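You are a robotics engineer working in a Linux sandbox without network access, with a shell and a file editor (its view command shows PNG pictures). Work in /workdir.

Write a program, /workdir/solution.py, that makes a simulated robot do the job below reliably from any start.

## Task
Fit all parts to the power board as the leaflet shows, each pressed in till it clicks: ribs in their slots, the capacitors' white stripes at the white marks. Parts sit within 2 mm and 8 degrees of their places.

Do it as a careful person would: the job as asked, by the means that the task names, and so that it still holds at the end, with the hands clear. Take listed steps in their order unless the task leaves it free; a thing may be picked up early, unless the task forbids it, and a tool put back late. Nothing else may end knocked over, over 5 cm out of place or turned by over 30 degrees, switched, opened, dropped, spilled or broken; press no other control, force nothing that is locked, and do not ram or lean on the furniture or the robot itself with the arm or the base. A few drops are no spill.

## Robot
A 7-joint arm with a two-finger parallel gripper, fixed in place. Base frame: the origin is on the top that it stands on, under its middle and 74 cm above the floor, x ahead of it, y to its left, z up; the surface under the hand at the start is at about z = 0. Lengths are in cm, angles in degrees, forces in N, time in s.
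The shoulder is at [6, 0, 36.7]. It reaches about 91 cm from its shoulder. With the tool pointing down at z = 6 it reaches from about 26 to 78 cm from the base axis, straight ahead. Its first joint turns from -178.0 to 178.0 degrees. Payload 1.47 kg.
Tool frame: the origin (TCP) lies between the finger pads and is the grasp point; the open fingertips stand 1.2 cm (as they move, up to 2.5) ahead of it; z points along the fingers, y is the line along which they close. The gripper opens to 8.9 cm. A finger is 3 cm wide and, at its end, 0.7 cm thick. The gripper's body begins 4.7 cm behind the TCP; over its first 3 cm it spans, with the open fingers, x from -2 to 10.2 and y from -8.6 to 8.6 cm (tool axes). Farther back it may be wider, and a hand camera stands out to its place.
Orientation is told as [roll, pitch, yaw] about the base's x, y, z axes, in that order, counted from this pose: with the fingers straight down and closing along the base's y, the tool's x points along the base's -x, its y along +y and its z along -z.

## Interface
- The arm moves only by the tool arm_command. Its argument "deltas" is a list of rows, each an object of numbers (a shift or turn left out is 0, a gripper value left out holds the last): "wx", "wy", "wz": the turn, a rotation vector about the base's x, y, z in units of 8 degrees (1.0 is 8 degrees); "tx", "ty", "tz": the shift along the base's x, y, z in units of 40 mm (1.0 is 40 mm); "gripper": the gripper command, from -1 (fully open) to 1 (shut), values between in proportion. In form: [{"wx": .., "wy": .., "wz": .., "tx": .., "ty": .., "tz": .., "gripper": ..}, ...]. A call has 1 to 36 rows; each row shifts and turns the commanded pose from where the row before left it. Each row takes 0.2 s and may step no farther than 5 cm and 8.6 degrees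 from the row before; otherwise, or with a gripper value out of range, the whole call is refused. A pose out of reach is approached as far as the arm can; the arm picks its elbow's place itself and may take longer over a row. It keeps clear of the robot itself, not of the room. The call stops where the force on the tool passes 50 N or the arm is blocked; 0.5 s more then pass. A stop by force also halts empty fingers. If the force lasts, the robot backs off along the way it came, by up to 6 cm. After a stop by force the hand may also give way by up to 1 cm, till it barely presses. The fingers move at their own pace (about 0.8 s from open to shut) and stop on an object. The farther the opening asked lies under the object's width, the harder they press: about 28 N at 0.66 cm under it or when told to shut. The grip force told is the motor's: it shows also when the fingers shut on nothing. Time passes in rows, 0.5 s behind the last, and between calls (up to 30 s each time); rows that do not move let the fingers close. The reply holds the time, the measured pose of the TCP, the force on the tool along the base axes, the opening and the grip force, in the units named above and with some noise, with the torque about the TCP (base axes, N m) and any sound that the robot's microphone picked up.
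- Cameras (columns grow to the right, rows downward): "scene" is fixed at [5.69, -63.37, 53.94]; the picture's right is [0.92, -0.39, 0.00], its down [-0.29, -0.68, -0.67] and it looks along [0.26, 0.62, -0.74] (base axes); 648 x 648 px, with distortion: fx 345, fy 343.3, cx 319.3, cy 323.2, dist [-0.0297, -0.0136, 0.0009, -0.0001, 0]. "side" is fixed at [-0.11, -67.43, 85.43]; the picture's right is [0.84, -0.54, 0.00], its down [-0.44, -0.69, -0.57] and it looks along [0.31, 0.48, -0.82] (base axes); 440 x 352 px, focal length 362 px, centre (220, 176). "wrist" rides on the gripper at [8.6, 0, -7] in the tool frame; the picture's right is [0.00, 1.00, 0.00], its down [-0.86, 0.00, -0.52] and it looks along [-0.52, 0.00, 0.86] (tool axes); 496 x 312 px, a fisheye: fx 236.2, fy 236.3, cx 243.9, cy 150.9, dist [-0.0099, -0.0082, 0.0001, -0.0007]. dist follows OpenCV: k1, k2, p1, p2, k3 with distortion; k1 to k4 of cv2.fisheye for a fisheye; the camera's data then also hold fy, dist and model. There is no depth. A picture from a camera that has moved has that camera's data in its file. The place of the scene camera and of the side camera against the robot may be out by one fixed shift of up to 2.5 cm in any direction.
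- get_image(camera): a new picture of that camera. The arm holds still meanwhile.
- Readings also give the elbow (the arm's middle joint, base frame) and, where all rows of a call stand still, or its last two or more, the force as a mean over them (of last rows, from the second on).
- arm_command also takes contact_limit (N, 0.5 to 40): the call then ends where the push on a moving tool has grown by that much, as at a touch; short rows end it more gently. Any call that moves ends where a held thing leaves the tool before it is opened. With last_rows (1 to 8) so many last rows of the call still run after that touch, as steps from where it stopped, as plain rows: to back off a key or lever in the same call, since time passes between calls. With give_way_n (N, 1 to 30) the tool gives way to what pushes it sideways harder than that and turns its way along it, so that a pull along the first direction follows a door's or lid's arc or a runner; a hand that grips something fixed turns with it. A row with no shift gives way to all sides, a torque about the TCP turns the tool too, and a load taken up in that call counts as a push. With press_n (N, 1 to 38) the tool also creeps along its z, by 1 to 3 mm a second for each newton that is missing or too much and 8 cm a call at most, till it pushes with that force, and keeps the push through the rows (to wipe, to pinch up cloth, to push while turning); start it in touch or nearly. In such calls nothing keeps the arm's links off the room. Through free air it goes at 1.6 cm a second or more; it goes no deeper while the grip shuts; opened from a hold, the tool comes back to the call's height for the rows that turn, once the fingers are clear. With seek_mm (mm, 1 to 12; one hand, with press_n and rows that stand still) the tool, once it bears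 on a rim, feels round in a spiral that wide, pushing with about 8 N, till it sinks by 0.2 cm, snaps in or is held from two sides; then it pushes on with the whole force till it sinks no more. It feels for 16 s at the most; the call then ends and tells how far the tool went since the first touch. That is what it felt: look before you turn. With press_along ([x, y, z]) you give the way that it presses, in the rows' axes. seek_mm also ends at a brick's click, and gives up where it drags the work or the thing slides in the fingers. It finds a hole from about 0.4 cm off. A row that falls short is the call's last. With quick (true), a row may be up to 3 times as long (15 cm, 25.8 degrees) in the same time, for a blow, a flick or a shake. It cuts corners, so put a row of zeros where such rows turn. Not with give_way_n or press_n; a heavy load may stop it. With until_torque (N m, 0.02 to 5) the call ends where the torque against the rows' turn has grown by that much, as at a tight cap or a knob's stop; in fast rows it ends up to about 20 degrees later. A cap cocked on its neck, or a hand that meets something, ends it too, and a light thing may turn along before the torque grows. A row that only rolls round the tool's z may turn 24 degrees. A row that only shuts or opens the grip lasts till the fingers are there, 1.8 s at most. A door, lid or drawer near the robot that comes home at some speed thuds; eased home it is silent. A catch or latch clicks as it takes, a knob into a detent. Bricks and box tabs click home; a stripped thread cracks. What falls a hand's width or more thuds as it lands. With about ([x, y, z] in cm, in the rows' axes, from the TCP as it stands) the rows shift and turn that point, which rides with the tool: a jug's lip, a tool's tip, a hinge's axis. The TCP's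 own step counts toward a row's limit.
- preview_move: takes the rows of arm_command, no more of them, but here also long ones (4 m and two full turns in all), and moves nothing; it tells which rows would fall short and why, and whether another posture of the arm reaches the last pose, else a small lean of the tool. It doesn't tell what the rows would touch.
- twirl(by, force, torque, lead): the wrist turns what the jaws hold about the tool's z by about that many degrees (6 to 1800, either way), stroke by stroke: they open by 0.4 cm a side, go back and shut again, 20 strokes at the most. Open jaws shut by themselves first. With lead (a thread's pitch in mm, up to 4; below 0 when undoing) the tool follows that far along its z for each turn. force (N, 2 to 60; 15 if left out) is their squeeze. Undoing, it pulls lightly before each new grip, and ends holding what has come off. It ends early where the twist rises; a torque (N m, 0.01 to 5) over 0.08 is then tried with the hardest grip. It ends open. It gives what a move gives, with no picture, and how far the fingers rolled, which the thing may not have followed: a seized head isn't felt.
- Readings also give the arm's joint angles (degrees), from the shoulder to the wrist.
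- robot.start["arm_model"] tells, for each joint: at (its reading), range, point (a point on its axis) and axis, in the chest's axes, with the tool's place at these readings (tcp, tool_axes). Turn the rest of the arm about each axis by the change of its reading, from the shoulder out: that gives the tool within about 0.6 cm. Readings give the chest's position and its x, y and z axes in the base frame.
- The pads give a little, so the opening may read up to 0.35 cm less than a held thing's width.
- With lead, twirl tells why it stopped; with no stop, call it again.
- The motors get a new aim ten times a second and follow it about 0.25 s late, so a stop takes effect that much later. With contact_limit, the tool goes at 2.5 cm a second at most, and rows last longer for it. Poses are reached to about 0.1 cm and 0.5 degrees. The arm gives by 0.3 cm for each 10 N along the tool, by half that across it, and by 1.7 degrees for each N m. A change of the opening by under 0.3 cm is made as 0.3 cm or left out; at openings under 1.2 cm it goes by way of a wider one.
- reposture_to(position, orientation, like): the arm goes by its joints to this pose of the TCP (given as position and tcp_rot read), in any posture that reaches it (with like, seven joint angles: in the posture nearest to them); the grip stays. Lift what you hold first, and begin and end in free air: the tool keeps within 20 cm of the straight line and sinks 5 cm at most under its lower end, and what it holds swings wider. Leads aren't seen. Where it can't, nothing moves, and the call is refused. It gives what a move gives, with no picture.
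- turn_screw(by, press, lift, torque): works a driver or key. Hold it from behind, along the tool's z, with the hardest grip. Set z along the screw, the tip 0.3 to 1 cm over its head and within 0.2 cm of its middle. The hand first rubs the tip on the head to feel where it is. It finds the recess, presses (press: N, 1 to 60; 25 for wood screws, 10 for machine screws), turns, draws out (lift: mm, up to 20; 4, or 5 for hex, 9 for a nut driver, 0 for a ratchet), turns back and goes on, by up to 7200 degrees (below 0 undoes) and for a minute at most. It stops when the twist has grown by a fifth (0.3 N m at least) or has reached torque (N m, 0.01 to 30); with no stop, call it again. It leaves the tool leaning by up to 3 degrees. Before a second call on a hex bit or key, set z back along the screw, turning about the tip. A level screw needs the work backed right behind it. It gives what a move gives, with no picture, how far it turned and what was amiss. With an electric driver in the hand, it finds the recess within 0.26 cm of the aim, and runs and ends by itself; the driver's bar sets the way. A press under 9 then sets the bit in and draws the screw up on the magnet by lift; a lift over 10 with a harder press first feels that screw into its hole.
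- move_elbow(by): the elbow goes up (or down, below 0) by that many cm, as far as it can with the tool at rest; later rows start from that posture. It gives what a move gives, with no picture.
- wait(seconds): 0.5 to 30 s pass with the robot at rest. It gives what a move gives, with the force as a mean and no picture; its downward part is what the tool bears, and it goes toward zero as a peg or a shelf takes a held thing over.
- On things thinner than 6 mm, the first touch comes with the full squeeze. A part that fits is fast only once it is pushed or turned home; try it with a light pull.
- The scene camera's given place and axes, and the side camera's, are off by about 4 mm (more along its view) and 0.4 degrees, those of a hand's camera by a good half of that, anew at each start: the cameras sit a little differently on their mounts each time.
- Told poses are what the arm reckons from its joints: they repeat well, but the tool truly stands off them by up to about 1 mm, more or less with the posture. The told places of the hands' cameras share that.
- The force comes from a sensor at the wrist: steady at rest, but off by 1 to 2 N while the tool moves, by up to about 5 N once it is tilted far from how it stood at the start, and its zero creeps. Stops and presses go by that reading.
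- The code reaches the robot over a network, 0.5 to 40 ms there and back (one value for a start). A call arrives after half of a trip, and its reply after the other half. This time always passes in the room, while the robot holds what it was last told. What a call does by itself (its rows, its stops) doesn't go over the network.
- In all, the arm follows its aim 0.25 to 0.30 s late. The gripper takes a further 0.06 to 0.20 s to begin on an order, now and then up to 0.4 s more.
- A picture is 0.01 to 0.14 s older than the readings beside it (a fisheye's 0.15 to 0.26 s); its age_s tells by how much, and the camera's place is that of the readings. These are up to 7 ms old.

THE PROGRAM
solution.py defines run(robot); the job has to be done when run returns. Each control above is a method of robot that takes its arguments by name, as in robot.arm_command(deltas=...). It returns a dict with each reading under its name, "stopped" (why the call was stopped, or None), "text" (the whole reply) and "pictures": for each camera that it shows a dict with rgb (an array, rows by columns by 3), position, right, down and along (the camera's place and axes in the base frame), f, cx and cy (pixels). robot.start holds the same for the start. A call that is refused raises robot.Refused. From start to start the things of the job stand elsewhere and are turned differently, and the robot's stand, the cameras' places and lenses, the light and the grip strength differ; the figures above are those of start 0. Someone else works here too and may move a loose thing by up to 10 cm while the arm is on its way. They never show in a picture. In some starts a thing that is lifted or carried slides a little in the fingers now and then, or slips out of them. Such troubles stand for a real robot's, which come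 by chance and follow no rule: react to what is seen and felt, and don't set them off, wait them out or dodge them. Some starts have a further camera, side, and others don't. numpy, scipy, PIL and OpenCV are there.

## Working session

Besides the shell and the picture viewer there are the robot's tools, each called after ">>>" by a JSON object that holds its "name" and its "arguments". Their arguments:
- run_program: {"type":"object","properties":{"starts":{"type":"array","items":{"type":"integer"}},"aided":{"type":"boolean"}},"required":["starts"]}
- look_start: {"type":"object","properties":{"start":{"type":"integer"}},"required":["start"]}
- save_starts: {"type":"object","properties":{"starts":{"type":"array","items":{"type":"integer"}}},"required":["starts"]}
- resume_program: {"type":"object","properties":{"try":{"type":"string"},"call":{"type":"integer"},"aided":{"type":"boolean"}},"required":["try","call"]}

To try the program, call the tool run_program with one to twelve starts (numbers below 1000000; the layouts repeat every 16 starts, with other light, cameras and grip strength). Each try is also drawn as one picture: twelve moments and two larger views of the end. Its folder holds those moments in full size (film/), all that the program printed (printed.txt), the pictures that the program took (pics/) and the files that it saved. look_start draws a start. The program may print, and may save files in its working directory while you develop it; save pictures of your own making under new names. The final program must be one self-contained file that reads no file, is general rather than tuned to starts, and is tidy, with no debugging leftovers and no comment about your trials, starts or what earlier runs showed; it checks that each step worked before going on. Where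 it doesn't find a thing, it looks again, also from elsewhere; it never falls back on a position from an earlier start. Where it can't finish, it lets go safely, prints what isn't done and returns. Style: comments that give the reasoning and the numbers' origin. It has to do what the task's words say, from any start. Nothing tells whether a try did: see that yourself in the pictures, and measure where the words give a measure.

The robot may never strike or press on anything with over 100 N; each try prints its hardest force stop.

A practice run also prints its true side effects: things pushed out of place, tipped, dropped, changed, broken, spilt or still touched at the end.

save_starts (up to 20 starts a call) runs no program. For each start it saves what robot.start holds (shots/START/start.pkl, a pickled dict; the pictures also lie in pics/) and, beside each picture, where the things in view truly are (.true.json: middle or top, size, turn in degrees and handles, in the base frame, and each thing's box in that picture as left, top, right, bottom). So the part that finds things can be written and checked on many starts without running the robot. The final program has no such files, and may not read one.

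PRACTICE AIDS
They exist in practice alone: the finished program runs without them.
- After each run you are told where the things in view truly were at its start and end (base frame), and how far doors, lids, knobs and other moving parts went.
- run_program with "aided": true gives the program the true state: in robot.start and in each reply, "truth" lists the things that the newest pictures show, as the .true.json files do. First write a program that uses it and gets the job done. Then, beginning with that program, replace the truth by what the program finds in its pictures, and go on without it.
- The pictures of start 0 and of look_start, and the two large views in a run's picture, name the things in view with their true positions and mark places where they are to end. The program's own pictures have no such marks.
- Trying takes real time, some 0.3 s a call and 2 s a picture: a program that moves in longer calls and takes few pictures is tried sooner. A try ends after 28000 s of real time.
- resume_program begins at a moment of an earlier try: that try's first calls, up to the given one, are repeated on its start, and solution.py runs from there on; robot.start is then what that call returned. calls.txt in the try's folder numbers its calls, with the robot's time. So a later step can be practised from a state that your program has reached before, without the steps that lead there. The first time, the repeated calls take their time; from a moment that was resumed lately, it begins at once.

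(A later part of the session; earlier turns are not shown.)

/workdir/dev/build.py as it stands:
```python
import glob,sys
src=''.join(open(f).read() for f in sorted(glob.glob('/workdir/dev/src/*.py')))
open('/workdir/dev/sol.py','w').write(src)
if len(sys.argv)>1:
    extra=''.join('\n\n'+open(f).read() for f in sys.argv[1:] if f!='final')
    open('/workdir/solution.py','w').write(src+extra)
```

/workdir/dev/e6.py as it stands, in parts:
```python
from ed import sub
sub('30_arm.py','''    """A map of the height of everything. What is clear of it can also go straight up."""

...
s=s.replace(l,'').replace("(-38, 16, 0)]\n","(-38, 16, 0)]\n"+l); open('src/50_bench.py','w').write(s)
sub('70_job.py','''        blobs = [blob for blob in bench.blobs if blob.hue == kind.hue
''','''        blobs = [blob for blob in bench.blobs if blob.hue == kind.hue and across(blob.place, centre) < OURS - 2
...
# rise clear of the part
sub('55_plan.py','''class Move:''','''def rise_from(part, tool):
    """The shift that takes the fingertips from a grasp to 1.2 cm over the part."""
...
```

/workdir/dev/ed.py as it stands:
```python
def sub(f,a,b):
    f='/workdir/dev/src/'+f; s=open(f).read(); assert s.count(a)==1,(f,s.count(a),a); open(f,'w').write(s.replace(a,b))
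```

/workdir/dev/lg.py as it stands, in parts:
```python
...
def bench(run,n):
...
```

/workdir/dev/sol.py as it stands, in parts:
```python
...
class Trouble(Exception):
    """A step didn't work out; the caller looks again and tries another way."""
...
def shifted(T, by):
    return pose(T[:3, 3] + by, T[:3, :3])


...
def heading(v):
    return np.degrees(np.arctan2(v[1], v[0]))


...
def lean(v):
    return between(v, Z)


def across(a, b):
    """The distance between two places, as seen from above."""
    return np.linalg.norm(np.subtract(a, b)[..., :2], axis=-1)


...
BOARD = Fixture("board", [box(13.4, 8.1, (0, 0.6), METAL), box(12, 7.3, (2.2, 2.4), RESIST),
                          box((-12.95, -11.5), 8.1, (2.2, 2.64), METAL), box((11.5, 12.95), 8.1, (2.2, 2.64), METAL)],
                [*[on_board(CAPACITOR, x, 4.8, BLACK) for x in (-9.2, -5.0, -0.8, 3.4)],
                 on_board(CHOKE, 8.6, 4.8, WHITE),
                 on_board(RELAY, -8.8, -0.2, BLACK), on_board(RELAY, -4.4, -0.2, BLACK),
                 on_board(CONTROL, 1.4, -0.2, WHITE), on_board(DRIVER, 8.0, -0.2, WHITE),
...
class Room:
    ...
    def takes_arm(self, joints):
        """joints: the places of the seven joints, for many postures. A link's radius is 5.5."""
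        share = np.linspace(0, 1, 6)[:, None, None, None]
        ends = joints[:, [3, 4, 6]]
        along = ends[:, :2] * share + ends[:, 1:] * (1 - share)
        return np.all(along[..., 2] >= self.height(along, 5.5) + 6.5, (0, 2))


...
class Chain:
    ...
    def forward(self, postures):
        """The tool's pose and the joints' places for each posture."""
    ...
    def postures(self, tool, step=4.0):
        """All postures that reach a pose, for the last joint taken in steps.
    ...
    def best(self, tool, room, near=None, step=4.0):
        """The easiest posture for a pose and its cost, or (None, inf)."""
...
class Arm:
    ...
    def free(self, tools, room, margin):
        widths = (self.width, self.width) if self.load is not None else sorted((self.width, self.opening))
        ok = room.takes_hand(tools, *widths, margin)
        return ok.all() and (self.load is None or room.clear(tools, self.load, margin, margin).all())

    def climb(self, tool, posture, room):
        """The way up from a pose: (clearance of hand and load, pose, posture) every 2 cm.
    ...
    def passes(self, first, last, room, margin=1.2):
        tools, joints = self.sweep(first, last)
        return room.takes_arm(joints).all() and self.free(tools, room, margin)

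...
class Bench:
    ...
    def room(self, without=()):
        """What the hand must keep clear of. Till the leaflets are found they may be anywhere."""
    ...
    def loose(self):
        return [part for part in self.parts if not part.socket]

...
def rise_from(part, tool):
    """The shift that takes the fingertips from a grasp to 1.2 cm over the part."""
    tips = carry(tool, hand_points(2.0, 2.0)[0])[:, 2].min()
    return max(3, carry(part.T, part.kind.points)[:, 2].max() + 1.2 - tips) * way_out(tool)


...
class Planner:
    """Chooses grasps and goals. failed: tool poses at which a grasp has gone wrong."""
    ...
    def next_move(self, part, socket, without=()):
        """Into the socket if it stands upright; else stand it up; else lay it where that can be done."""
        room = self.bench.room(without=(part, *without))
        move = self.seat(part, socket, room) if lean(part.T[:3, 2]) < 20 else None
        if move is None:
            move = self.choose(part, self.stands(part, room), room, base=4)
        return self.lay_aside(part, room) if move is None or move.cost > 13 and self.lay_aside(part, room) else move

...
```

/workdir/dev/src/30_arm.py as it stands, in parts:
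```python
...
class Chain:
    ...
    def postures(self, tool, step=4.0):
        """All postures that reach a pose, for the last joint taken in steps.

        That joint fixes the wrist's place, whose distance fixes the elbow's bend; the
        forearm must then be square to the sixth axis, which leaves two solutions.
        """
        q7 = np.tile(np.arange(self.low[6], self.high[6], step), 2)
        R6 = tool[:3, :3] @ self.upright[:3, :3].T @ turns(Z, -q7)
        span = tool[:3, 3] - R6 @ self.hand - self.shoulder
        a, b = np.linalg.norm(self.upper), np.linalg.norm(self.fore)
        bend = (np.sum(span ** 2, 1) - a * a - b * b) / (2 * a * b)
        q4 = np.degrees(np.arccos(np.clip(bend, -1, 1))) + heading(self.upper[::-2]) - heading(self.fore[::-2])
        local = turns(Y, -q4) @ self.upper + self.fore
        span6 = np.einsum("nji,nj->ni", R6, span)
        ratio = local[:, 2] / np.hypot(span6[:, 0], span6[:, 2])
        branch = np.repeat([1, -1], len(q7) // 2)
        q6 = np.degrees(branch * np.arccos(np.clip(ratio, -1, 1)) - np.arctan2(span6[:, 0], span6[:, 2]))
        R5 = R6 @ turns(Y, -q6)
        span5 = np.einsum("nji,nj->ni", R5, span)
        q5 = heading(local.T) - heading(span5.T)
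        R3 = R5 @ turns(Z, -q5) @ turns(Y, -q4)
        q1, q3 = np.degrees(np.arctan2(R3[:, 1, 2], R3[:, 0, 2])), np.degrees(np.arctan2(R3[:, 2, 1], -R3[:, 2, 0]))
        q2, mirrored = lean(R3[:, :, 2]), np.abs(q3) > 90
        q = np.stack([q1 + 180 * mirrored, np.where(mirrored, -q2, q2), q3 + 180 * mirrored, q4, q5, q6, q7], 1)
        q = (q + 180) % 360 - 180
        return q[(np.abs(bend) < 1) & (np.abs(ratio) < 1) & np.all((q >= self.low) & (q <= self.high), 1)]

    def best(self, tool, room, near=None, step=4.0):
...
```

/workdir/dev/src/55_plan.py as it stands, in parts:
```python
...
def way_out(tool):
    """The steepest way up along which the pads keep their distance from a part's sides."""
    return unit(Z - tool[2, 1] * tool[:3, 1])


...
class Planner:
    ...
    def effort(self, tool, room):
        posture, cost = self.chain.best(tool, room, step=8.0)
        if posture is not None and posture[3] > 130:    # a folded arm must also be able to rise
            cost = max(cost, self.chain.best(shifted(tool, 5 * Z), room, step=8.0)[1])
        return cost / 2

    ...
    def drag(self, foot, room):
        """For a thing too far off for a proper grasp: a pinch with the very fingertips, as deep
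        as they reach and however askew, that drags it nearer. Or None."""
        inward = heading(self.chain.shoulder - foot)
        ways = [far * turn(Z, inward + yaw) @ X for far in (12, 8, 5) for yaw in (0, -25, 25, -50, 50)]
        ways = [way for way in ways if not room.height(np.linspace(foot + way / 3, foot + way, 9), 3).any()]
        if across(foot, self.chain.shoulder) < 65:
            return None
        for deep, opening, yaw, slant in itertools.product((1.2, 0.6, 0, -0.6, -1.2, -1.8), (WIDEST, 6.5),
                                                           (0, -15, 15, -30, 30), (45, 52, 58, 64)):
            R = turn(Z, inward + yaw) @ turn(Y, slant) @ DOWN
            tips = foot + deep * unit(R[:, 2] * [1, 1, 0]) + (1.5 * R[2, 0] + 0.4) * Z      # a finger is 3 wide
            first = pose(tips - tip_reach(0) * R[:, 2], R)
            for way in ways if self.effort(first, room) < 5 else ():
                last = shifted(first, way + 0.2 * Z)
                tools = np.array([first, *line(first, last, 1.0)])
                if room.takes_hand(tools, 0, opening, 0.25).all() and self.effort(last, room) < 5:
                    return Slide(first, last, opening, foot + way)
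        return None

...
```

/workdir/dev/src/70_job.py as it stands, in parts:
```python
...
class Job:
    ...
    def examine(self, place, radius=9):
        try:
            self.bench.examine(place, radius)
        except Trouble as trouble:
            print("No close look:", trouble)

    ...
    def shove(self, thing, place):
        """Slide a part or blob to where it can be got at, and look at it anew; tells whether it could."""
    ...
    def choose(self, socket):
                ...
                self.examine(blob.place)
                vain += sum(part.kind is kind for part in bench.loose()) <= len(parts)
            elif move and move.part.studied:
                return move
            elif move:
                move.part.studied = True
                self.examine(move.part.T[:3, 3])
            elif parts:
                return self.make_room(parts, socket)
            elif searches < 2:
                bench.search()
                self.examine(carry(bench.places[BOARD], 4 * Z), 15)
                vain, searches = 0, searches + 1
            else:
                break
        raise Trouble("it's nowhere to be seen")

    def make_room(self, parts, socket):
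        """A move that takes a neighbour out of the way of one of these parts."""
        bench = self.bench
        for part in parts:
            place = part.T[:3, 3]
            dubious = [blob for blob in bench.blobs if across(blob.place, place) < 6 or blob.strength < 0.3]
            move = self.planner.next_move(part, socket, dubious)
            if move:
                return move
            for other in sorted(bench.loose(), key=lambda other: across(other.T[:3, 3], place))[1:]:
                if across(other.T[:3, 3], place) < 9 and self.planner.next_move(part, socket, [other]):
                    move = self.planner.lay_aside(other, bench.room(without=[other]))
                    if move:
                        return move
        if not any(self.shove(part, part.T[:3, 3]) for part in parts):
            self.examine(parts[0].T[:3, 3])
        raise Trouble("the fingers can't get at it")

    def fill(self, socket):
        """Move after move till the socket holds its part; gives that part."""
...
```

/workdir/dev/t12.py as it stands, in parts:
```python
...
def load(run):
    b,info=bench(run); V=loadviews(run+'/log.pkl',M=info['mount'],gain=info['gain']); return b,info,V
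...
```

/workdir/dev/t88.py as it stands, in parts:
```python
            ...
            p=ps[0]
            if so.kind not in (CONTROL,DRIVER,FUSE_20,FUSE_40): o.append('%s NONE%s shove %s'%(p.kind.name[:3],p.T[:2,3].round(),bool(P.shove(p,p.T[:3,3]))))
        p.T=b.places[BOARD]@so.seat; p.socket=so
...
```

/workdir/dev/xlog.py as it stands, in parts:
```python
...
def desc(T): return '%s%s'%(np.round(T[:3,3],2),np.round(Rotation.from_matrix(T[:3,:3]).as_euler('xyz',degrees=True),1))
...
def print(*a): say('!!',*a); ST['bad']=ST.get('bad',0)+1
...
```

```bash
cd /workdir/dev; cat > t119.py <<'E'
from lg import *
run='026_start71'
for n in (97,98,99):
    b=bench(run,n); a=b.arm; room=b.room(); q=a.joints; tools,j=a.chain.forward(q[None])
    print(n,q.round(),'elbow',j[0,3].round(),'wrist',j[0,4].round(),'arm ok',room.takes_arm(j),'hand ok',a.free(tools,room,1.2),'best',[np.round(x,1) for x in a.chain.best(a.tool,room)])
    way=a.climb(a.aim,q,room)
    print([(round(c),T[:3,3].round().tolist(),p.round().tolist(),a.passes(p,p,room)) for c,T,p in way[::2]])
    P=a.chain.postures(a.tool,10.); print(P.round().astype(int).tolist())
E
python3 t119.py; python3 - <<'E'
import pickle
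print(pickle.load(open('/workdir/shots/0/start.pkl','rb'))['arm_model']['range'])
E
```

```text
97 [112. -21. 116. 138.  21.  50. -28.] elbow [  6. -14.  63.] wrist [-16. -28.  40.] arm ok [ True] hand ok True best [array([-134.7,    9. ,    2.1,  138.2,   -4.5,   47.5,   -9. ]), np.float64(0.3)]
[(12, [-19.0, -26.0, 14.0], [112.0, -21.0, 116.0, 138.0, 21.0, 50.0, -28.0], True)]
[[-83, 69, -78, 110, -120, -78, 115], [-88, 56, -65, 108, -133, -68, 125], [128, -91, 86, 131, 75, 100, -65], [-52, 59, -84, 133, 57, 74, -55], [-55, 41, -78, 135, 43, 61, -45], [-61, 28, -71, 137, 29, 53, -35], [-73, 18, -59, 138, 16, 49, -25], [-101, 11, -31, 138, 3, 47, -15], [-158, 10, 25, 138, -10, 48, -5], [157, 28, 71, 136, -36, 56, 15], [150, 43, 79, 134, -50, 66, 25], [148, 66, 87, 132, -65, 84, 35]]
98 [152.  19.  85. 148. -25.  50.  20.] elbow [-5. -0. 64.] wrist [-11. -25.  40.] arm ok [ True] hand ok True best [array([-73.3,   1.3, -46.3, 148.7,   1.6,  45.4,  -1. ]), np.float64(1.3)]
[(12, [-9.0, -27.0, 14.0], [152.0, 19.0, 85.0, 148.0, -25.0, 50.0, 20.0], True), (16, [-11.0, -30.0, 18.0], [153.0, 19.0, 88.0, 139.0, -22.0, 58.0, 18.0], True), (20, [-12.0, -32.0, 22.0], [153.0, 17.0, 90.0, 132.0, -18.0, 64.0, 15.0], True), (24, [-13.0, -33.0, 26.0], [161.0, -7.0, 77.0, 127.0, 7.0, 69.0, -6.0], True), (28, [-13.0, -33.0, 30.0], [165.0, -14.0, 71.0, 123.0, 12.0, 77.0, -11.0], True), (32, [-13.0, -33.0, 34.0], [165.0, -19.0, 68.0, 118.0, 15.0, 84.0, -14.0], True)]
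[[-66, 59, -75, 123, -124, -71, 125], [-72, 48, -65, 121, -135, -62, 135], [148, -91, 85, 141, 74, 102, -55], [-30, 58, -89, 144, 59, 75, -45], [-30, 39, -87, 145, 45, 61, -35], [-31, 25, -86, 147, 32, 52, -25], [-33, 14, -85, 148, 20, 48, -15], [-41, 5, -78, 149, 7, 46, -5], [162, 5, 78, 149, -6, 46, 5], [154, 14, 85, 148, -19, 48, 15], [152, 25, 86, 147, -32, 52, 25], [151, 39, 87, 146, -45, 60, 35], [151, 57, 89, 144, -58, 74, 45], [-28, -89, -85, 141, -73, 101, 55]]
99 [164.  31.  76. 150. 131. -22. -18.] elbow [-11.  -0.  61.] wrist [ -9. -25.  36.] arm ok [ True] hand ok True best [array([-151.8,   14.7,    7.2,  148.6, -138.1,  -20.2, -125. ]), np.float64(3.9)]
[(8, [-8.0, -23.0, 10.0], [164.0, 31.0, 76.0, 150.0, 131.0, -22.0, -18.0], True), (12, [-8.0, -23.0, 14.0], [152.0, 33.0, 90.0, 149.0, 138.0, -30.0, -24.0], True), (16, [-10.0, -28.0, 18.0], [158.0, 37.0, 89.0, 137.0, 140.0, -40.0, -26.0], True)]
[[-120, 15, -27, 152, -119, -26, -145], [-139, 14, -8, 150, -129, -22, -135], [-152, 15, 7, 149, -138, -20, -125], [163, 32, 78, 151, 128, -22, -15], [160, 37, 82, 153, 118, -26, -5]]
[[-175.0, 175.0], [-116.0, 118.0], [-175.0, 175.0], [-3.0, 181.0], [-175.0, 175.0], [-95.0, 178.0], [-175.0, 175.0]]
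```

```bash
cd /workdir/dev; cat > e1.py <<'E'
from ed import sub
sub('30_arm.py','''        q2, mirrored = lean(R3[:, :, 2]), np.abs(q3) > 90
        q = np.stack([q1 + 180 * mirrored, np.where(mirrored, -q2, q2), q3 + 180 * mirrored, q4, q5, q6, q7], 1)
        q = (q + 180) % 360 - 180
        return q[(np.abs(bend) < 1) & (np.abs(ratio) < 1) & np.all((q >= self.low) & (q <= self.high), 1)]
''','''        q = np.stack([q1, lean(R3[:, :, 2]), q3, q4, q5, q6, q7], 1)
        q = np.stack([q, q * [1, -1, 1, 1, 1, 1, 1] + [180, 0, 180, 0, 0, 0, 0]])       # the shoulder's two ways
        q = (q + 180) % 360 - 180
        # An arm that is wound round the back of its base can only come back past the pole.
        plain = (np.abs(q[..., 2]) < 120) & (np.abs(q[..., 0] - heading(span.T)) < 150)
        return q[plain & (np.abs(bend) < 1) & (np.abs(ratio) < 1) & np.all((q >= self.low) & (q <= self.high), -1)]
''')
E
PYTHONPATH=. python3 e1.py; python3 build.py; cd ..; grep -n "SOCKET 4" -A22 runs/026_start67/log.txt | cut -c1-170; grep -n -B3 -A3 "out of reach" runs/026_start*/log.txt | cut -c11-190 | head -40
```

```text
120: 704 SOCKET 4 ring choke real 1043
121- 716 EXAMINE [44. 51.  2.] #86-88 ring  ERR[-0.11  0.06 -0.01] tilt 97/93 yaw -0 []
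122- 733 EXAMINE [45. 52.  1.] #89-91 ring  ERR[-0.11  0.05  0.01] tilt 95/93 yaw -0 []
123- 733 !! ring choke: the fingers can't get at it
124- 733 SLIDE [45.45 47.22  3.23][ 180.    0. -170.] [43.77 56.77  3.23] 0
125- 756   slid to [44.04 55.86  9.19]
126- 769 EXAMINE [43. 59.  2.] #92-94 ring  ERR[-0.1  -0.04  0.04] tilt 96/93 yaw -2 []
127- 769 !! ring choke: the fingers can't get at it
128- 769 TAKE ring choke at [44. 60.  1.] cost 11.5 w 3.8 mg 0.60 lean 6->0 table[ 2. 46.] lying
129- 778   hover #95 moved [-0.03  0.04 -0.  ] ERR[-0.13 -0.    0.04] tilt 96/93 yaw -2
130- 782   took w 3.85 grip 28
131- 792   hold #96 sh 0.27 e 0.58 tip 0 gain 1.00 d [-0.    0.01 -0.  ] ERR[-0.11 -0.07  0.07] tilt 90/88 yaw -2 
132- 795   touch f [ 1. -1.  1.] off [-0.    0.02  0.16] 
133- 795   let go at [ 2.   46.02  1.16] f [ 0. -0.  1.]
134- 807 EXAMINE [ 2. 46.  1.] #97-99 ring  ERR[-0.05 -0.06 -0.04] tilt 94/93 yaw 0 []
135- 807 TAKE ring choke at [ 2. 46.  1.] cost 10.2 w 3.4 mg 0.40 lean 49->45 table[12. 46.] up
136- 822   hover #100 moved [ 0.05  0.03 -0.  ] ERR[ 0.   -0.03 -0.04] tilt 94/93 yaw 0
137- 826   took w 3.67 grip 28
138- 835   hold #101 sh 0.20 e 0.80 tip 1 gain 1.00 d [0.05 0.05 0.  ] ERR[ 0.07 -0.15 -0.09] tilt 0/0 yaw -2 
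139- 839   touch f [ 0. -0.  1.] off [-0.03  0.02 -0.  ] 
140- 839   let go at [11.97 45.52  2.4 ] f [-0. -0.  1.]
141- 842 TAKE ring choke at [12. 46.  2.] cost 0.8 w 1.4 mg 0.60 lean 0->0 board FINAL
142- 847   hover #102 moved [-0.06  0.07  0.  ] ERR[ 0.04 -0.13  0.  ] tilt 0/0 yaw -1
tart67/log.txt-57- 395   stripe #50 turned 0.3 ERR[-0.08  0.03 -0.03] tilt 9/9 yaw -1
tart67/log.txt-58- 395 EXAMINE [19. 66.  3.] #47-50 capac ERR[-0.08  0.03 -0.03] tilt 9/9 yaw -1 []
tart67/log.txt-59- 395 TAKE capacitor at [20. 66.  3.] cost 1.7 w 2.9 mg 0.60 lean 9->0 board FINAL
tart67/log.txt:60: 395 !! capacitor: out of reach
tart67/log.txt-61- 424   stripe #54 turned 0.9 ERR[-0.08  0.06  0.  ] tilt 9/9 yaw -1
tart67/log.txt-62- 424 EXAMINE [20. 66.  3.] #51-54 capac ERR[-0.08  0.06  0.  ] tilt 9/9 yaw -1 [('bla', 0.36)]
tart67/log.txt-63- 424 TAKE capacitor at [20. 66.  3.] cost 1.6 w 2.9 mg 0.60 lean 9->0 board FINAL
tart67/log.txt:64: 424 !! capacitor: out of reach
tart67/log.txt-65- 446   stripe #58 turned 2.0 ERR[-0.1   0.05 -0.02] tilt 9/9 yaw 2
tart67/log.txt-66- 446 EXAMINE [20. 66.  3.] #55-58 capac ERR[-0.1   0.05 -0.02] tilt 9/9 yaw 2 []
tart67/log.txt-67- 446 TAKE capacitor at [19. 66.  3.] cost 1.8 w 2.9 mg 0.60 lean 9->0 board FINAL
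tart67/log.txt:68: 446 !! capacitor: out of reach
tart67/log.txt-69- 472   stripe #62 turned 1.1 ERR[-0.13  0.06  0.  ] tilt 9/9 yaw -0
tart67/log.txt-70- 472 EXAMINE [19. 66.  3.] #59-62 capac ERR[-0.13  0.06  0.  ] tilt 9/9 yaw -0 [('bla', 0.41)]
tart67/log.txt-71- 472 TAKE capacitor at [19. 66.  3.] cost 2.2 w 2.9 mg 0.40 lean 9->0 board FINAL
tart67/log.txt:72: 472 !! capacitor: out of reach
tart67/log.txt-73- 494   stripe #66 turned 2.1 ERR[-0.1   0.04 -0.02] tilt 9/9 yaw 1
tart67/log.txt-74- 494 EXAMINE [19. 66.  3.] #63-66 capac ERR[-0.1   0.04 -0.02] tilt 9/9 yaw 1 []
tart67/log.txt-75- 494 TAKE capacitor at [19. 66.  3.] cost 2.2 w 2.9 mg 0.60 lean 9->0 board FINAL
```

```bash
cd /workdir/dev; cat > t120.py <<'E'
from lg import *
run='026_start67'; b=bench(run,51); a=b.arm; P=Planner(b)
p=min(b.loose(),key=lambda p:across(p.T[:3,3],(19.5,65.7,0))); so=next(s for s in BOARD.sockets if all(x.socket is not s for x in b.parts))
m=P.next_move(p,so); t=p.T@m.G; h=shifted(t,rise_from(p,t)); print(m.cost,desc(t),desc(h))
for T in (t,h):
    for st in (8.,1.):
        q=a.chain.postures(T,st); print(len(q),q.round()[::max(1,len(q)//4)].tolist(),a.chain.best(T,b.room(),step=st))
E
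python3 t120.py | cut -c1-420; grep -n "can't get at it" -B2 -A2 ../runs/026_start74/log.txt | cut -c1-150
```

```text
1.7190039170207514 [19.6  66.28  5.53] rot [-171.1    2.8  150.1] [19.96 66.9  10.07] rot [-171.1    2.8  150.1]
5 [[93.0, 103.0, -120.0, 33.0, 120.0, 103.0, -85.0], [93.0, 87.0, -59.0, 33.0, 60.0, 86.0, -85.0], [84.0, 78.0, -19.0, 36.0, 19.0, 77.0, -77.0], [75.0, 78.0, 9.0, 37.0, -9.0, 76.0, -69.0], [66.0, 82.0, 41.0, 35.0, -41.0, 81.0, -61.0]] (array([ 75.362,  77.521,   8.821,  36.725,  -8.775,  75.528, -69.   ]), np.float64(1.4160554895145419))
34 [[94.0, 100.0, -108.0, 32.0, 109.0, 100.0, -86.0], [90.0, 82.0, -40.0, 35.0, 40.0, 80.0, -82.0], [81.0, 77.0, -8.0, 37.0, 8.0, 75.0, -74.0], [72.0, 79.0, 19.0, 36.0, -20.0, 77.0, -66.0], [63.0, 87.0, 61.0, 33.0, -61.0, 86.0, -58.0]] (array([ 77.642,  77.264,   2.066,  36.847,  -1.917,  75.27 , -71.   ]), np.float64(1.3764854549928915))
0 [] (None, inf)
0 [] (None, inf)
108- 703   slid to [60.61 19.82 10.15]
109- 714 EXAMINE [62. 17.  2.] #73-75 ring  ERR[-0.1   0.11  0.06] tilt 96/95 yaw -0 []
110: 714 !! ring choke: the fingers can't get at it
111- 714 SLIDE [59.87 20.39  3.73][180.   0.  40.] [66.1  12.95  3.73] 0
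112- 733   slid to [61.16 18.82  9.82]
113- 748 EXAMINE [68. 11.  2.] #76-78  []
114: 748 !! ring choke: the fingers can't get at it
115- 748 SLIDE [61.56 19.03  3.73][180.   0.  40.] [66.18 13.52  3.73] 0
116- 774   slid to [65.55 14.22  9.82]
117- 789 EXAMINE [68. 12.  2.] #79-81 ring  ERR[-0.08  0.09  0.02] tilt 93/93 yaw -1 []
118: 789 !! ring choke: the fingers can't get at it
119- 789 TAKE ring choke at [68. 11.  1.] cost 11.8 w 3.8 mg 0.40 lean 4->0 table[34. 36.] lying
120- 809   hover #82 moved [-0.05  0.05 -0.  ] ERR[-0.13  0.14  0.02] tilt 93/93 yaw -1
```

```bash
cd /workdir/dev; cat > e1.py <<'E'
from ed import sub
sub('55_plan.py','''        if posture is not None and posture[3] > 130:    # a folded arm must also be able to rise
            cost = max(cost, self.chain.best(shifted(tool, 5 * Z), room, step=8.0)[1])
''','''        if posture is not None and not 45 < posture[3] < 130:   # stretched or folded, it must still be able to rise
            cost = max(cost, self.chain.best(shifted(tool, 5 * way_out(tool)), room, step=8.0)[1])
''')
sub('70_job.py','''                return self.make_room(parts, socket)
''','''                move = self.make_room(parts, socket)
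                if move:
                    return move
                if shoves > 5 or not any(self.shove(part, part.T[:3, 3]) for part in parts):
                    self.examine(parts[0].T[:3, 3])
                    raise Trouble("the fingers can't get at it")
                shoves += 1
''')
sub('70_job.py','''        if not any(self.shove(part, part.T[:3, 3]) for part in parts):
            self.examine(parts[0].T[:3, 3])
        raise Trouble("the fingers can't get at it")

''','''        return None

''')
sub('70_job.py','"""A move that takes a neighbour out of the way of one of these parts."""','"""A move that takes a neighbour out of the way of one of these parts, or None."""')
E
PYTHONPATH=. python3 e1.py; python3 build.py; python3 t120.py | head -1; sed -i 's/P.shove(p,p.T\[:3,3\])/P.push(p.T[:3,3]*[1,1,0],b.room(without=[p]))/' t88.py; (python3 t88.py 0 1 2 3 4 5 6 7 > /tmp/a.txt 2>&1 &  python3 t88.py 8 9 10 11 12 13 14 15 > /tmp/b.txt 2>&1; wait); cat /tmp/a.txt /tmp/b.txt | cut -c1-220; python3 t110.py 3 | grep -v dist
```

```text
2.5282149697304845 [20.2  65.25  5.67] rot [-173.6    6.9  120.3] [20.63 65.5  10.13] rot [-173.6    6.9  120.3]
0 15 cap 2F | cap 9U | cap 9U | cap 11L | rin 12U | rel 12U | rel 14L | sho 13L | lon 11L 11s
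1 15 cap 9U | cap 11L | cap 12U | cap 11L | rin 11U | rel 9U | rel 13L | sho 12U | lon 12L 6s
2 15 cap 8U | cap 11L | cap 13U | cap 8U | rin 13L | rel 8U | rel 12L | sho 12U | lon 12L 6s
3 15 cap 1F | cap 10L | cap 14L | cap NONE[50. 68.] shove False | rin NONE[45. 52.] shove True | rel 1F | rel 13L | sho 11L | lon 9U 10s
4 15 cap 1F | cap 1F | cap 11L | cap 12U | rin 10U | rel 8U | rel 9U | sho 14L | lon 13L 8s
5 15 cap 1F | cap 8U | cap 11L | cap 12U | rin 19L | rel 8U | rel 8U | sho 11L | lon 12U 6s
6 15 cap 12U | cap 12L | cap 13L | cap 15L | rin 12U | rel 7U | rel 9U | sho 13L | lon 11L 7s
7 15 cap 8U | cap 10L | cap 12U | cap 12U | rin 12U | rel 8U | rel 8U | sho 11L | lon 13L 5s
8 15 cap 8U | cap 11L | cap 12U | cap 13L | rin 13L | rel 8U | rel 9U | sho 12U | lon 12L 9s
9 15 cap 1F | cap 8U | cap 12L | cap 12U | rin 12L | rel 8U | rel 8U | sho 10U | lon 12L 5s
10 15 cap 14L | cap 11L | cap 15L | cap 17L | rin NONE[59. 21.] shove True | rel 8U | rel 8U | sho 11L | lon 14L 8s
11 15 cap 1F | cap 9U | cap 12U | cap 12L | rin 10U | rel 8U | rel 15L | sho 10U | lon 10U 9s
12 15 cap 3F | cap 10L | cap 13L | cap 14L | rin 10U | rel 8U | rel 14L | sho 7U | lon 11L 7s
13 15 cap 1F | cap 1F | cap 10L | cap 12L | rin 10U | rel 10L | rel 10L | sho 11L | lon 16L 9s
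14 15 cap 12L | cap 12U | cap 12L | cap 21L | rin 15L | rel 7U | rel 8U | sho 10U | lon 9U 5s
15 15 cap 1F | cap 8U | cap 12L | cap 15L | rin 12L | rel 8U | rel 9U | sho 14L | lon 12L 6s
355 119
other 66
   maxh [ 3.5  4.4  5.9  9.1 21.7] mean 5.6
   maxv [ 5.6  9.7 12.7 17.  38.4] mean 10.1
   meanh [ 2.1  3.   3.7  5.4 12.4] mean 3.5
   simt [ 7.2  9.  10.5 12.5 17.9] mean 9.1
   swings [ 6.  7.  9. 11. 15.] mean 7.3
   cpu [0.1 0.1 0.1 0.1 0.3] mean 0.1
final 53
   maxh [ 6.4  9.3 11.4 13.3 35.6] mean 9.8
   maxv [11.3 13.1 15.2 24.4 47.2] mean 15.1
   meanh [ 5.5  6.8  7.8 10.1 13.6] mean 6.9
   simt [ 5.8  8.  11.3 13.4 15.6] mean 8.4
   swings [ 3.  6.  8.  9. 11.] mean 5.7
   cpu [0.1 0.2 0.2 0.2 0.3] mean 0.1
[(('51', 114, 'orang'), 36), (('48', 54, 'capac'), 22), (('53', 346, 'orang'), 17), (('49', 50, 'capac'), 16), (('49', 151, 'short'), 16), (('61', 170, 'long '), 16), (('61', 127, 'yello'), 15), (('58', 119, 'contr'), 14)]
```

```bash
cd /workdir/dev; cat src/40_find.py; sed -n 1,110p src/10_models.py | grep -n '#\|"""' | cut -c1-150; cat t102.py | head -20
```

```text
# ------------------------------------------------------------------ finding fixtures

PLAN_CELL, PLAN_SPAN = 0.5, Room.SPAN
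PLAN = np.stack(np.meshgrid(*[np.arange(-PLAN_SPAN, PLAN_SPAN, PLAN_CELL)] * 2, [0.0], indexing="ij"), -1)[:, :, 0]


def plan_cell(place):
    return tuple(np.clip((place[:2] + PLAN_SPAN) / PLAN_CELL, 0, len(PLAN) - 1).astype(int))


def plan_view(views, height):
    """The plane at a height as the views show it from above, and where any shows it."""
    points = PLAN + height * Z
    total, weights = 0, 1e-30
    for view in views:
        uv = view.project(points).astype(np.float32)
        seen = view.sample(view.open_sight(), points, False)
        away = view.T[:3, 3] - points
        weight = seen * (unit(away)[..., 2] * view.focal[0] / np.linalg.norm(away, axis=-1)) ** 8
        total = total + weight[..., None] * cv2.remap(blur(view.image, 0.8), uv, None, cv2.INTER_LINEAR)
        weights = weights + weight
    seen = weights > 1e-6
    plan = (total / weights[..., None]).astype(np.float32)
    plan[~seen] = plan[seen].mean(0)
    return plan, seen


def table_gain(views, board):
    """The factors that bring the table's colour, the commonest round the board, to TABLE."""
    plan, seen = plan_view(views, 0)
    x, y, _ = np.moveaxis(carry(inverse(board), PLAN), -1, 0)
    colours = plan[seen & (np.abs(x) < 40) & (y > -25) & (y < 10) & ((np.abs(x) > 15) | (y < -10))]
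    colour = np.median(colours, 0)
    for within in (0.2, 0.1, 0.06):
        ratio = np.log((colours + 1) / colour)
        alike = (np.ptp(ratio, axis=1) < within) & (np.abs(ratio.mean(1)) < 0.4)     # in light or shade
        colour = np.median(colours[alike], 0) if alike.any() else colour
    return views[0].gain * TABLE / colour


def bare_table(views):
    """Where the plan has the table's hue, in light or shade."""
    plan, seen = plan_view(views, 0)
    ratio = np.log((blur(plan, 1) + 1) / TABLE)
    return ~grow(~(seen & (np.ptp(ratio, axis=-1) < 0.12) & (np.abs(ratio.mean(-1) + 0.2) < 0.6)), 2)


def top_view(model, radius):
    """A model's colours from above, on the table, and where it or a rim round it lies."""
    n = int(radius / PLAN_CELL)
    x, y = np.mgrid[-3 * n - 1:3 * n + 2, -3 * n - 1:3 * n + 2] * PLAN_CELL / 3
    drop, colours = np.full(x.shape, np.inf), np.tile(np.float32(TABLE), x.shape + (1,))
    for solid in model.solids:
        t, _ = solid.hit((x, y, 100.0), np.float32(-Z).reshape(3, 1, 1))
        colours[t < drop], drop = solid.colour, np.minimum(t, drop)
    return cv2.resize(colours, (2 * n + 1,) * 2, interpolation=cv2.INTER_AREA), grow(np.isfinite(drop)[1::3, 1::3], 3)


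def best_places(model, plan, allowed, count):
    """The poses at which the model's top view is most like the plan view, with their likeness."""
    colours, region = top_view(model, 19)
    n, (i, j) = len(region) // 2, np.nonzero(allowed)
    window = np.s_[max(i.min() - n, 0):i.max() + n, max(j.min() - n, 0):j.max() + n]
    pattern, image = shade_and_hue(colours), shade_and_hue(plan[window])
    image = np.clip(image, pattern.min((0, 1)), pattern.max((0, 1)))    # or bright parts would rule
    pattern, found = (pattern - pattern[region].mean(0)) * region[..., None], []
    for yaw in range(0, 360, 4):
        spin = cv2.getRotationMatrix2D((n, n), yaw, 1)
        turned, mask = (cv2.warpAffine(np.float32(a), spin, region.shape) for a in (pattern, region))
        cross = sum(cv2.filter2D(image[..., c], -1, turned[..., c]) for c in range(3))
        spread = cv2.filter2D(np.sum(image ** 2, -1), -1, mask)
        spread -= np.sum(cv2.filter2D(image, -1, mask) ** 2, -1) / mask.sum()
        # A faint likeness counts for less: the picture should vary about as much as the pattern.
        likeness = 2 * cross / (spread + np.sum(turned ** 2)) * allowed[window]
        at = np.unravel_index(likeness.argmax(), likeness.shape)
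        found.append((likeness[at], pose(PLAN[window][at], yaw=yaw)))
    places = []
    for likeness, T in sorted(found, key=lambda f: -f[0]):
        if all(apart(T, other)[0] > 6 or apart(T, other)[1] > 40 for _, other in places):
            places.append((likeness, T))
    return places[:count]


def shade_and_hue(image):
    """Fine detail of brightness, and colour: what glare and shade change least."""
    r, g, b = np.moveaxis(np.log(image + 20), -1, 0)
    return np.dstack([g - 0.8 * blur(g, 4), 2 * (g - r), 2 * (b - g)])


FLAT = belief([100, 100, 0.02, 0.05, 0.05, 1000])       # what stands on the table


def fit_fixture(fixture, views, T, others=(), rounds=8):
    """Align a fixture; gives its fit and how well the details agree (a correlation)."""
    matches = [Match(view, fixture, T, others, step=1 + (apart(view.T, T)[0] < 28), slack=1) for view in views]
    fit = align(matches, T, np.linspace(1, 0, rounds), (T, FLAT), edges_only=True)
    details = [m.details(fit.T, 2.3 if fixture is BOARD else 0.6) for m in matches]
    a, b = np.hstack([[model[inner].ravel(), picture[inner].ravel()] for model, picture, inner in details])
    return fit, a @ b / np.sqrt((a @ a + 1) * (b @ b + 1))


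def find_fixture(fixture, views, allowed, others=()):
    """Where the views show a fixture best: its pose, likeness and agreement."""
    plan, seen = plan_view(views, fixture.sockets[0].floor[2, 3] + 0.4)
    found = [(None, 0, 0)]
    for likeness, T in best_places(fixture, plan, allowed & seen, 3) if np.any(allowed & seen) else ():
        nearest = sorted((v for v in views if v.inside(v.project(T[:3, 3]))), key=lambda v: apart(v.T, T)[0])
        for way in (T, T @ pose(yaw=180)):
            fit, agreement = fit_fixture(fixture, nearest[:2] or views, way, others)
            found.append((levelled(fit.T), likeness, agreement))
    return max(found, key=lambda f: f[1] + f[2])


# A leaflet is an A3 card that leans back by 27 degrees on a fold. Its origin is the middle
# of its lower edge, with y to the back.
LEAFLET_FACE = pose(rotation=turn(X, 63.2))
LEAFLET = [box(21, (0, 29.7), (-0.3, 0), WHITE).placed(LEAFLET_FACE), box(21, (13, 19.3), (0, 26.5), WHITE)]


def find_leaflets(views, board):
    """The leaflets behind the board: white margins, with the table before and beside them."""
    along, up = np.linspace(-20, 20, 11), (1.5, 4, 6.5)
    inner = [(x, 0.9, 0) for x in along] + [(x, y, 0) for x in (-20.2, 20.2) for y in up]
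    outer = [(x, -0.9, 0) for x in along] + [(x, y, 0) for x in (-21.9, 21.9) for y in up]
    points = carry(LEAFLET_FACE, inner + outer)
    whites = []
    for view in views:
        r, g, b = np.moveaxis(view.image, -1, 0)
        white = blur(np.clip((r - 155) / 25, 0, 1) * (r > 0.92 * b) * (r < 1.3 * b), 1.0)
        whites.append(np.where(view.open_sight(), white, np.nan))

    def scores(frame, places):
        poses = np.tile(frame, (len(places), 1, 1))
        poses[:, :3, 3] = carry(frame, places * [1, 1, 0])
        poses[:, :3, :3] = frame[:3, :3] @ turns(Z, places[:, 2])
        placed, total, count = carry_all(poses, points), 0, 0.5
        for view, white in zip(views, whites):
            contrast = np.subtract(*np.split(view.sample(white, placed), 2, axis=1))
            total, count = total + np.nan_to_num(contrast), count + np.isfinite(contrast)
        return poses, np.mean(total / count, 1)

    def grid(*ranges):
        return np.stack(np.meshgrid(*ranges), -1).reshape(-1, 3)

    def refined(T):     # the lower margin fits as well when shifted along itself; only the sides tell
        for reach, steps in ((4, 7), (20, 41), (1, 7)):
            shifts = grid(np.linspace(-reach, reach, steps), np.linspace(-0.9, 0.9, 7), np.linspace(-3, 3, 7))
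            poses, fine = scores(T, shifts)
            T = poses[fine.argmax()]
        return T, fine.max()

    places = grid(np.arange(-14, 85, 2.0), np.arange(6, 28, 1.0), np.arange(-24, 25, 4.0))
    (starts, rough), found = scores(board, places), []
    for _ in range(2):
        found.append(max(map(refined, starts[np.argsort(-rough)[:4]]), key=lambda leaflet: leaflet[1]))
        rough[across(starts[:, :3, 3], found[-1][0][:3, 3]) < 42] = -1
    return found
3:# --------------------------------------------------------------------------- models
4:# The sizes were measured in close pictures of the things. Colours are as the camera
5:# shows them on a face turned to the light, in a picture where the table reads TABLE.
15:    """A box or, with a bore, a tube round its own z (a cylinder if the bore is 0)."""
25:        """For rays (3 x ...) from an origin: how far each goes, and which face it meets."""
46:            miss = (o[0] * rays[1] - o[1] * rays[0]) ** 2 / flat     # squared, from the axis
60:    """A box; each extent is a pair (from, to) or half a width about 0."""
74:    """Points all over the outside of the solids' boxes."""
86:    """Solids, with a number and a colour for each one's three faces."""
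95:BANDS = 4       # a lying capacitor's side has so many shades, from its flank to its crest
99:    """A kind of part. Its origin is its middle (ribs aside), z is up and a rib is at +y.
104:    """
from lg import *
run='023_start38'; b=bench(run,72); p=Planner(b)
vs=[view(run,n) for n in (65,66,67)]; place=np.array([74.7,-50.5,1.5]); c0=b.clutter.copy()
t=time.time(); b.clutter[bare_table(vs)&(across(PLAN,place)<14)&(b.clutter<10)]=0; print('t',time.time()-t)
i,j=plan_cell(place); w=np.s_[i-40:i+40,j-40:j+40]
M([cv2.resize(x,(400,400),interpolation=0) for x in (plan_view(vs,0)[0][w].clip(0,255).astype(np.uint8)[...,::-1],np.dstack([np.uint8(c0[w]*25)]*3),np.dstack([np.uint8(b.clutter[w]*25)]*3))],3)
for q in b.loose():
    if q.kind is CAPACITOR:
        print(desc(q.T),p.next_move(q,BOARD.sockets[3])); room=b.room(without=[q]); t=time.time()
        for d in (-2,0,1,2):
            foot=q.T[:3,3]*[1,1,0]; out=unit((foot-p.chain.shoulder)*[1,1,0]); s=p.drag(foot+d*out,room)
            print(d,s and (desc(s.first),s.opening,s.end.round(0),'deep %.1f'%((carry(s.first,2.43*Z)-foot-d*out)@out),p.chain.best(s.first,room)[0].round()),time.time()-t)
```

```bash
cd /workdir/dev; awk 'length>120' src/*.py | head; wc -l src/*.py; cat build.py
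```

```text
    97 src/00_head.py
   236 src/10_models.py
   336 src/20_vision.py
   371 src/30_arm.py
    92 src/35_eye.py
   159 src/40_find.py
   174 src/45_parts.py
   283 src/50_bench.py
   253 src/55_plan.py
   245 src/60_hand.py
   217 src/70_job.py
  2463 total
import glob,sys
src=''.join(open(f).read() for f in sorted(glob.glob('/workdir/dev/src/*.py')))
open('/workdir/dev/sol.py','w').write(src)
if len(sys.argv)>1:
    extra=''.join('\n\n'+open(f).read() for f in sys.argv[1:] if f!='final')
    open('/workdir/solution.py','w').write(src+extra)
```

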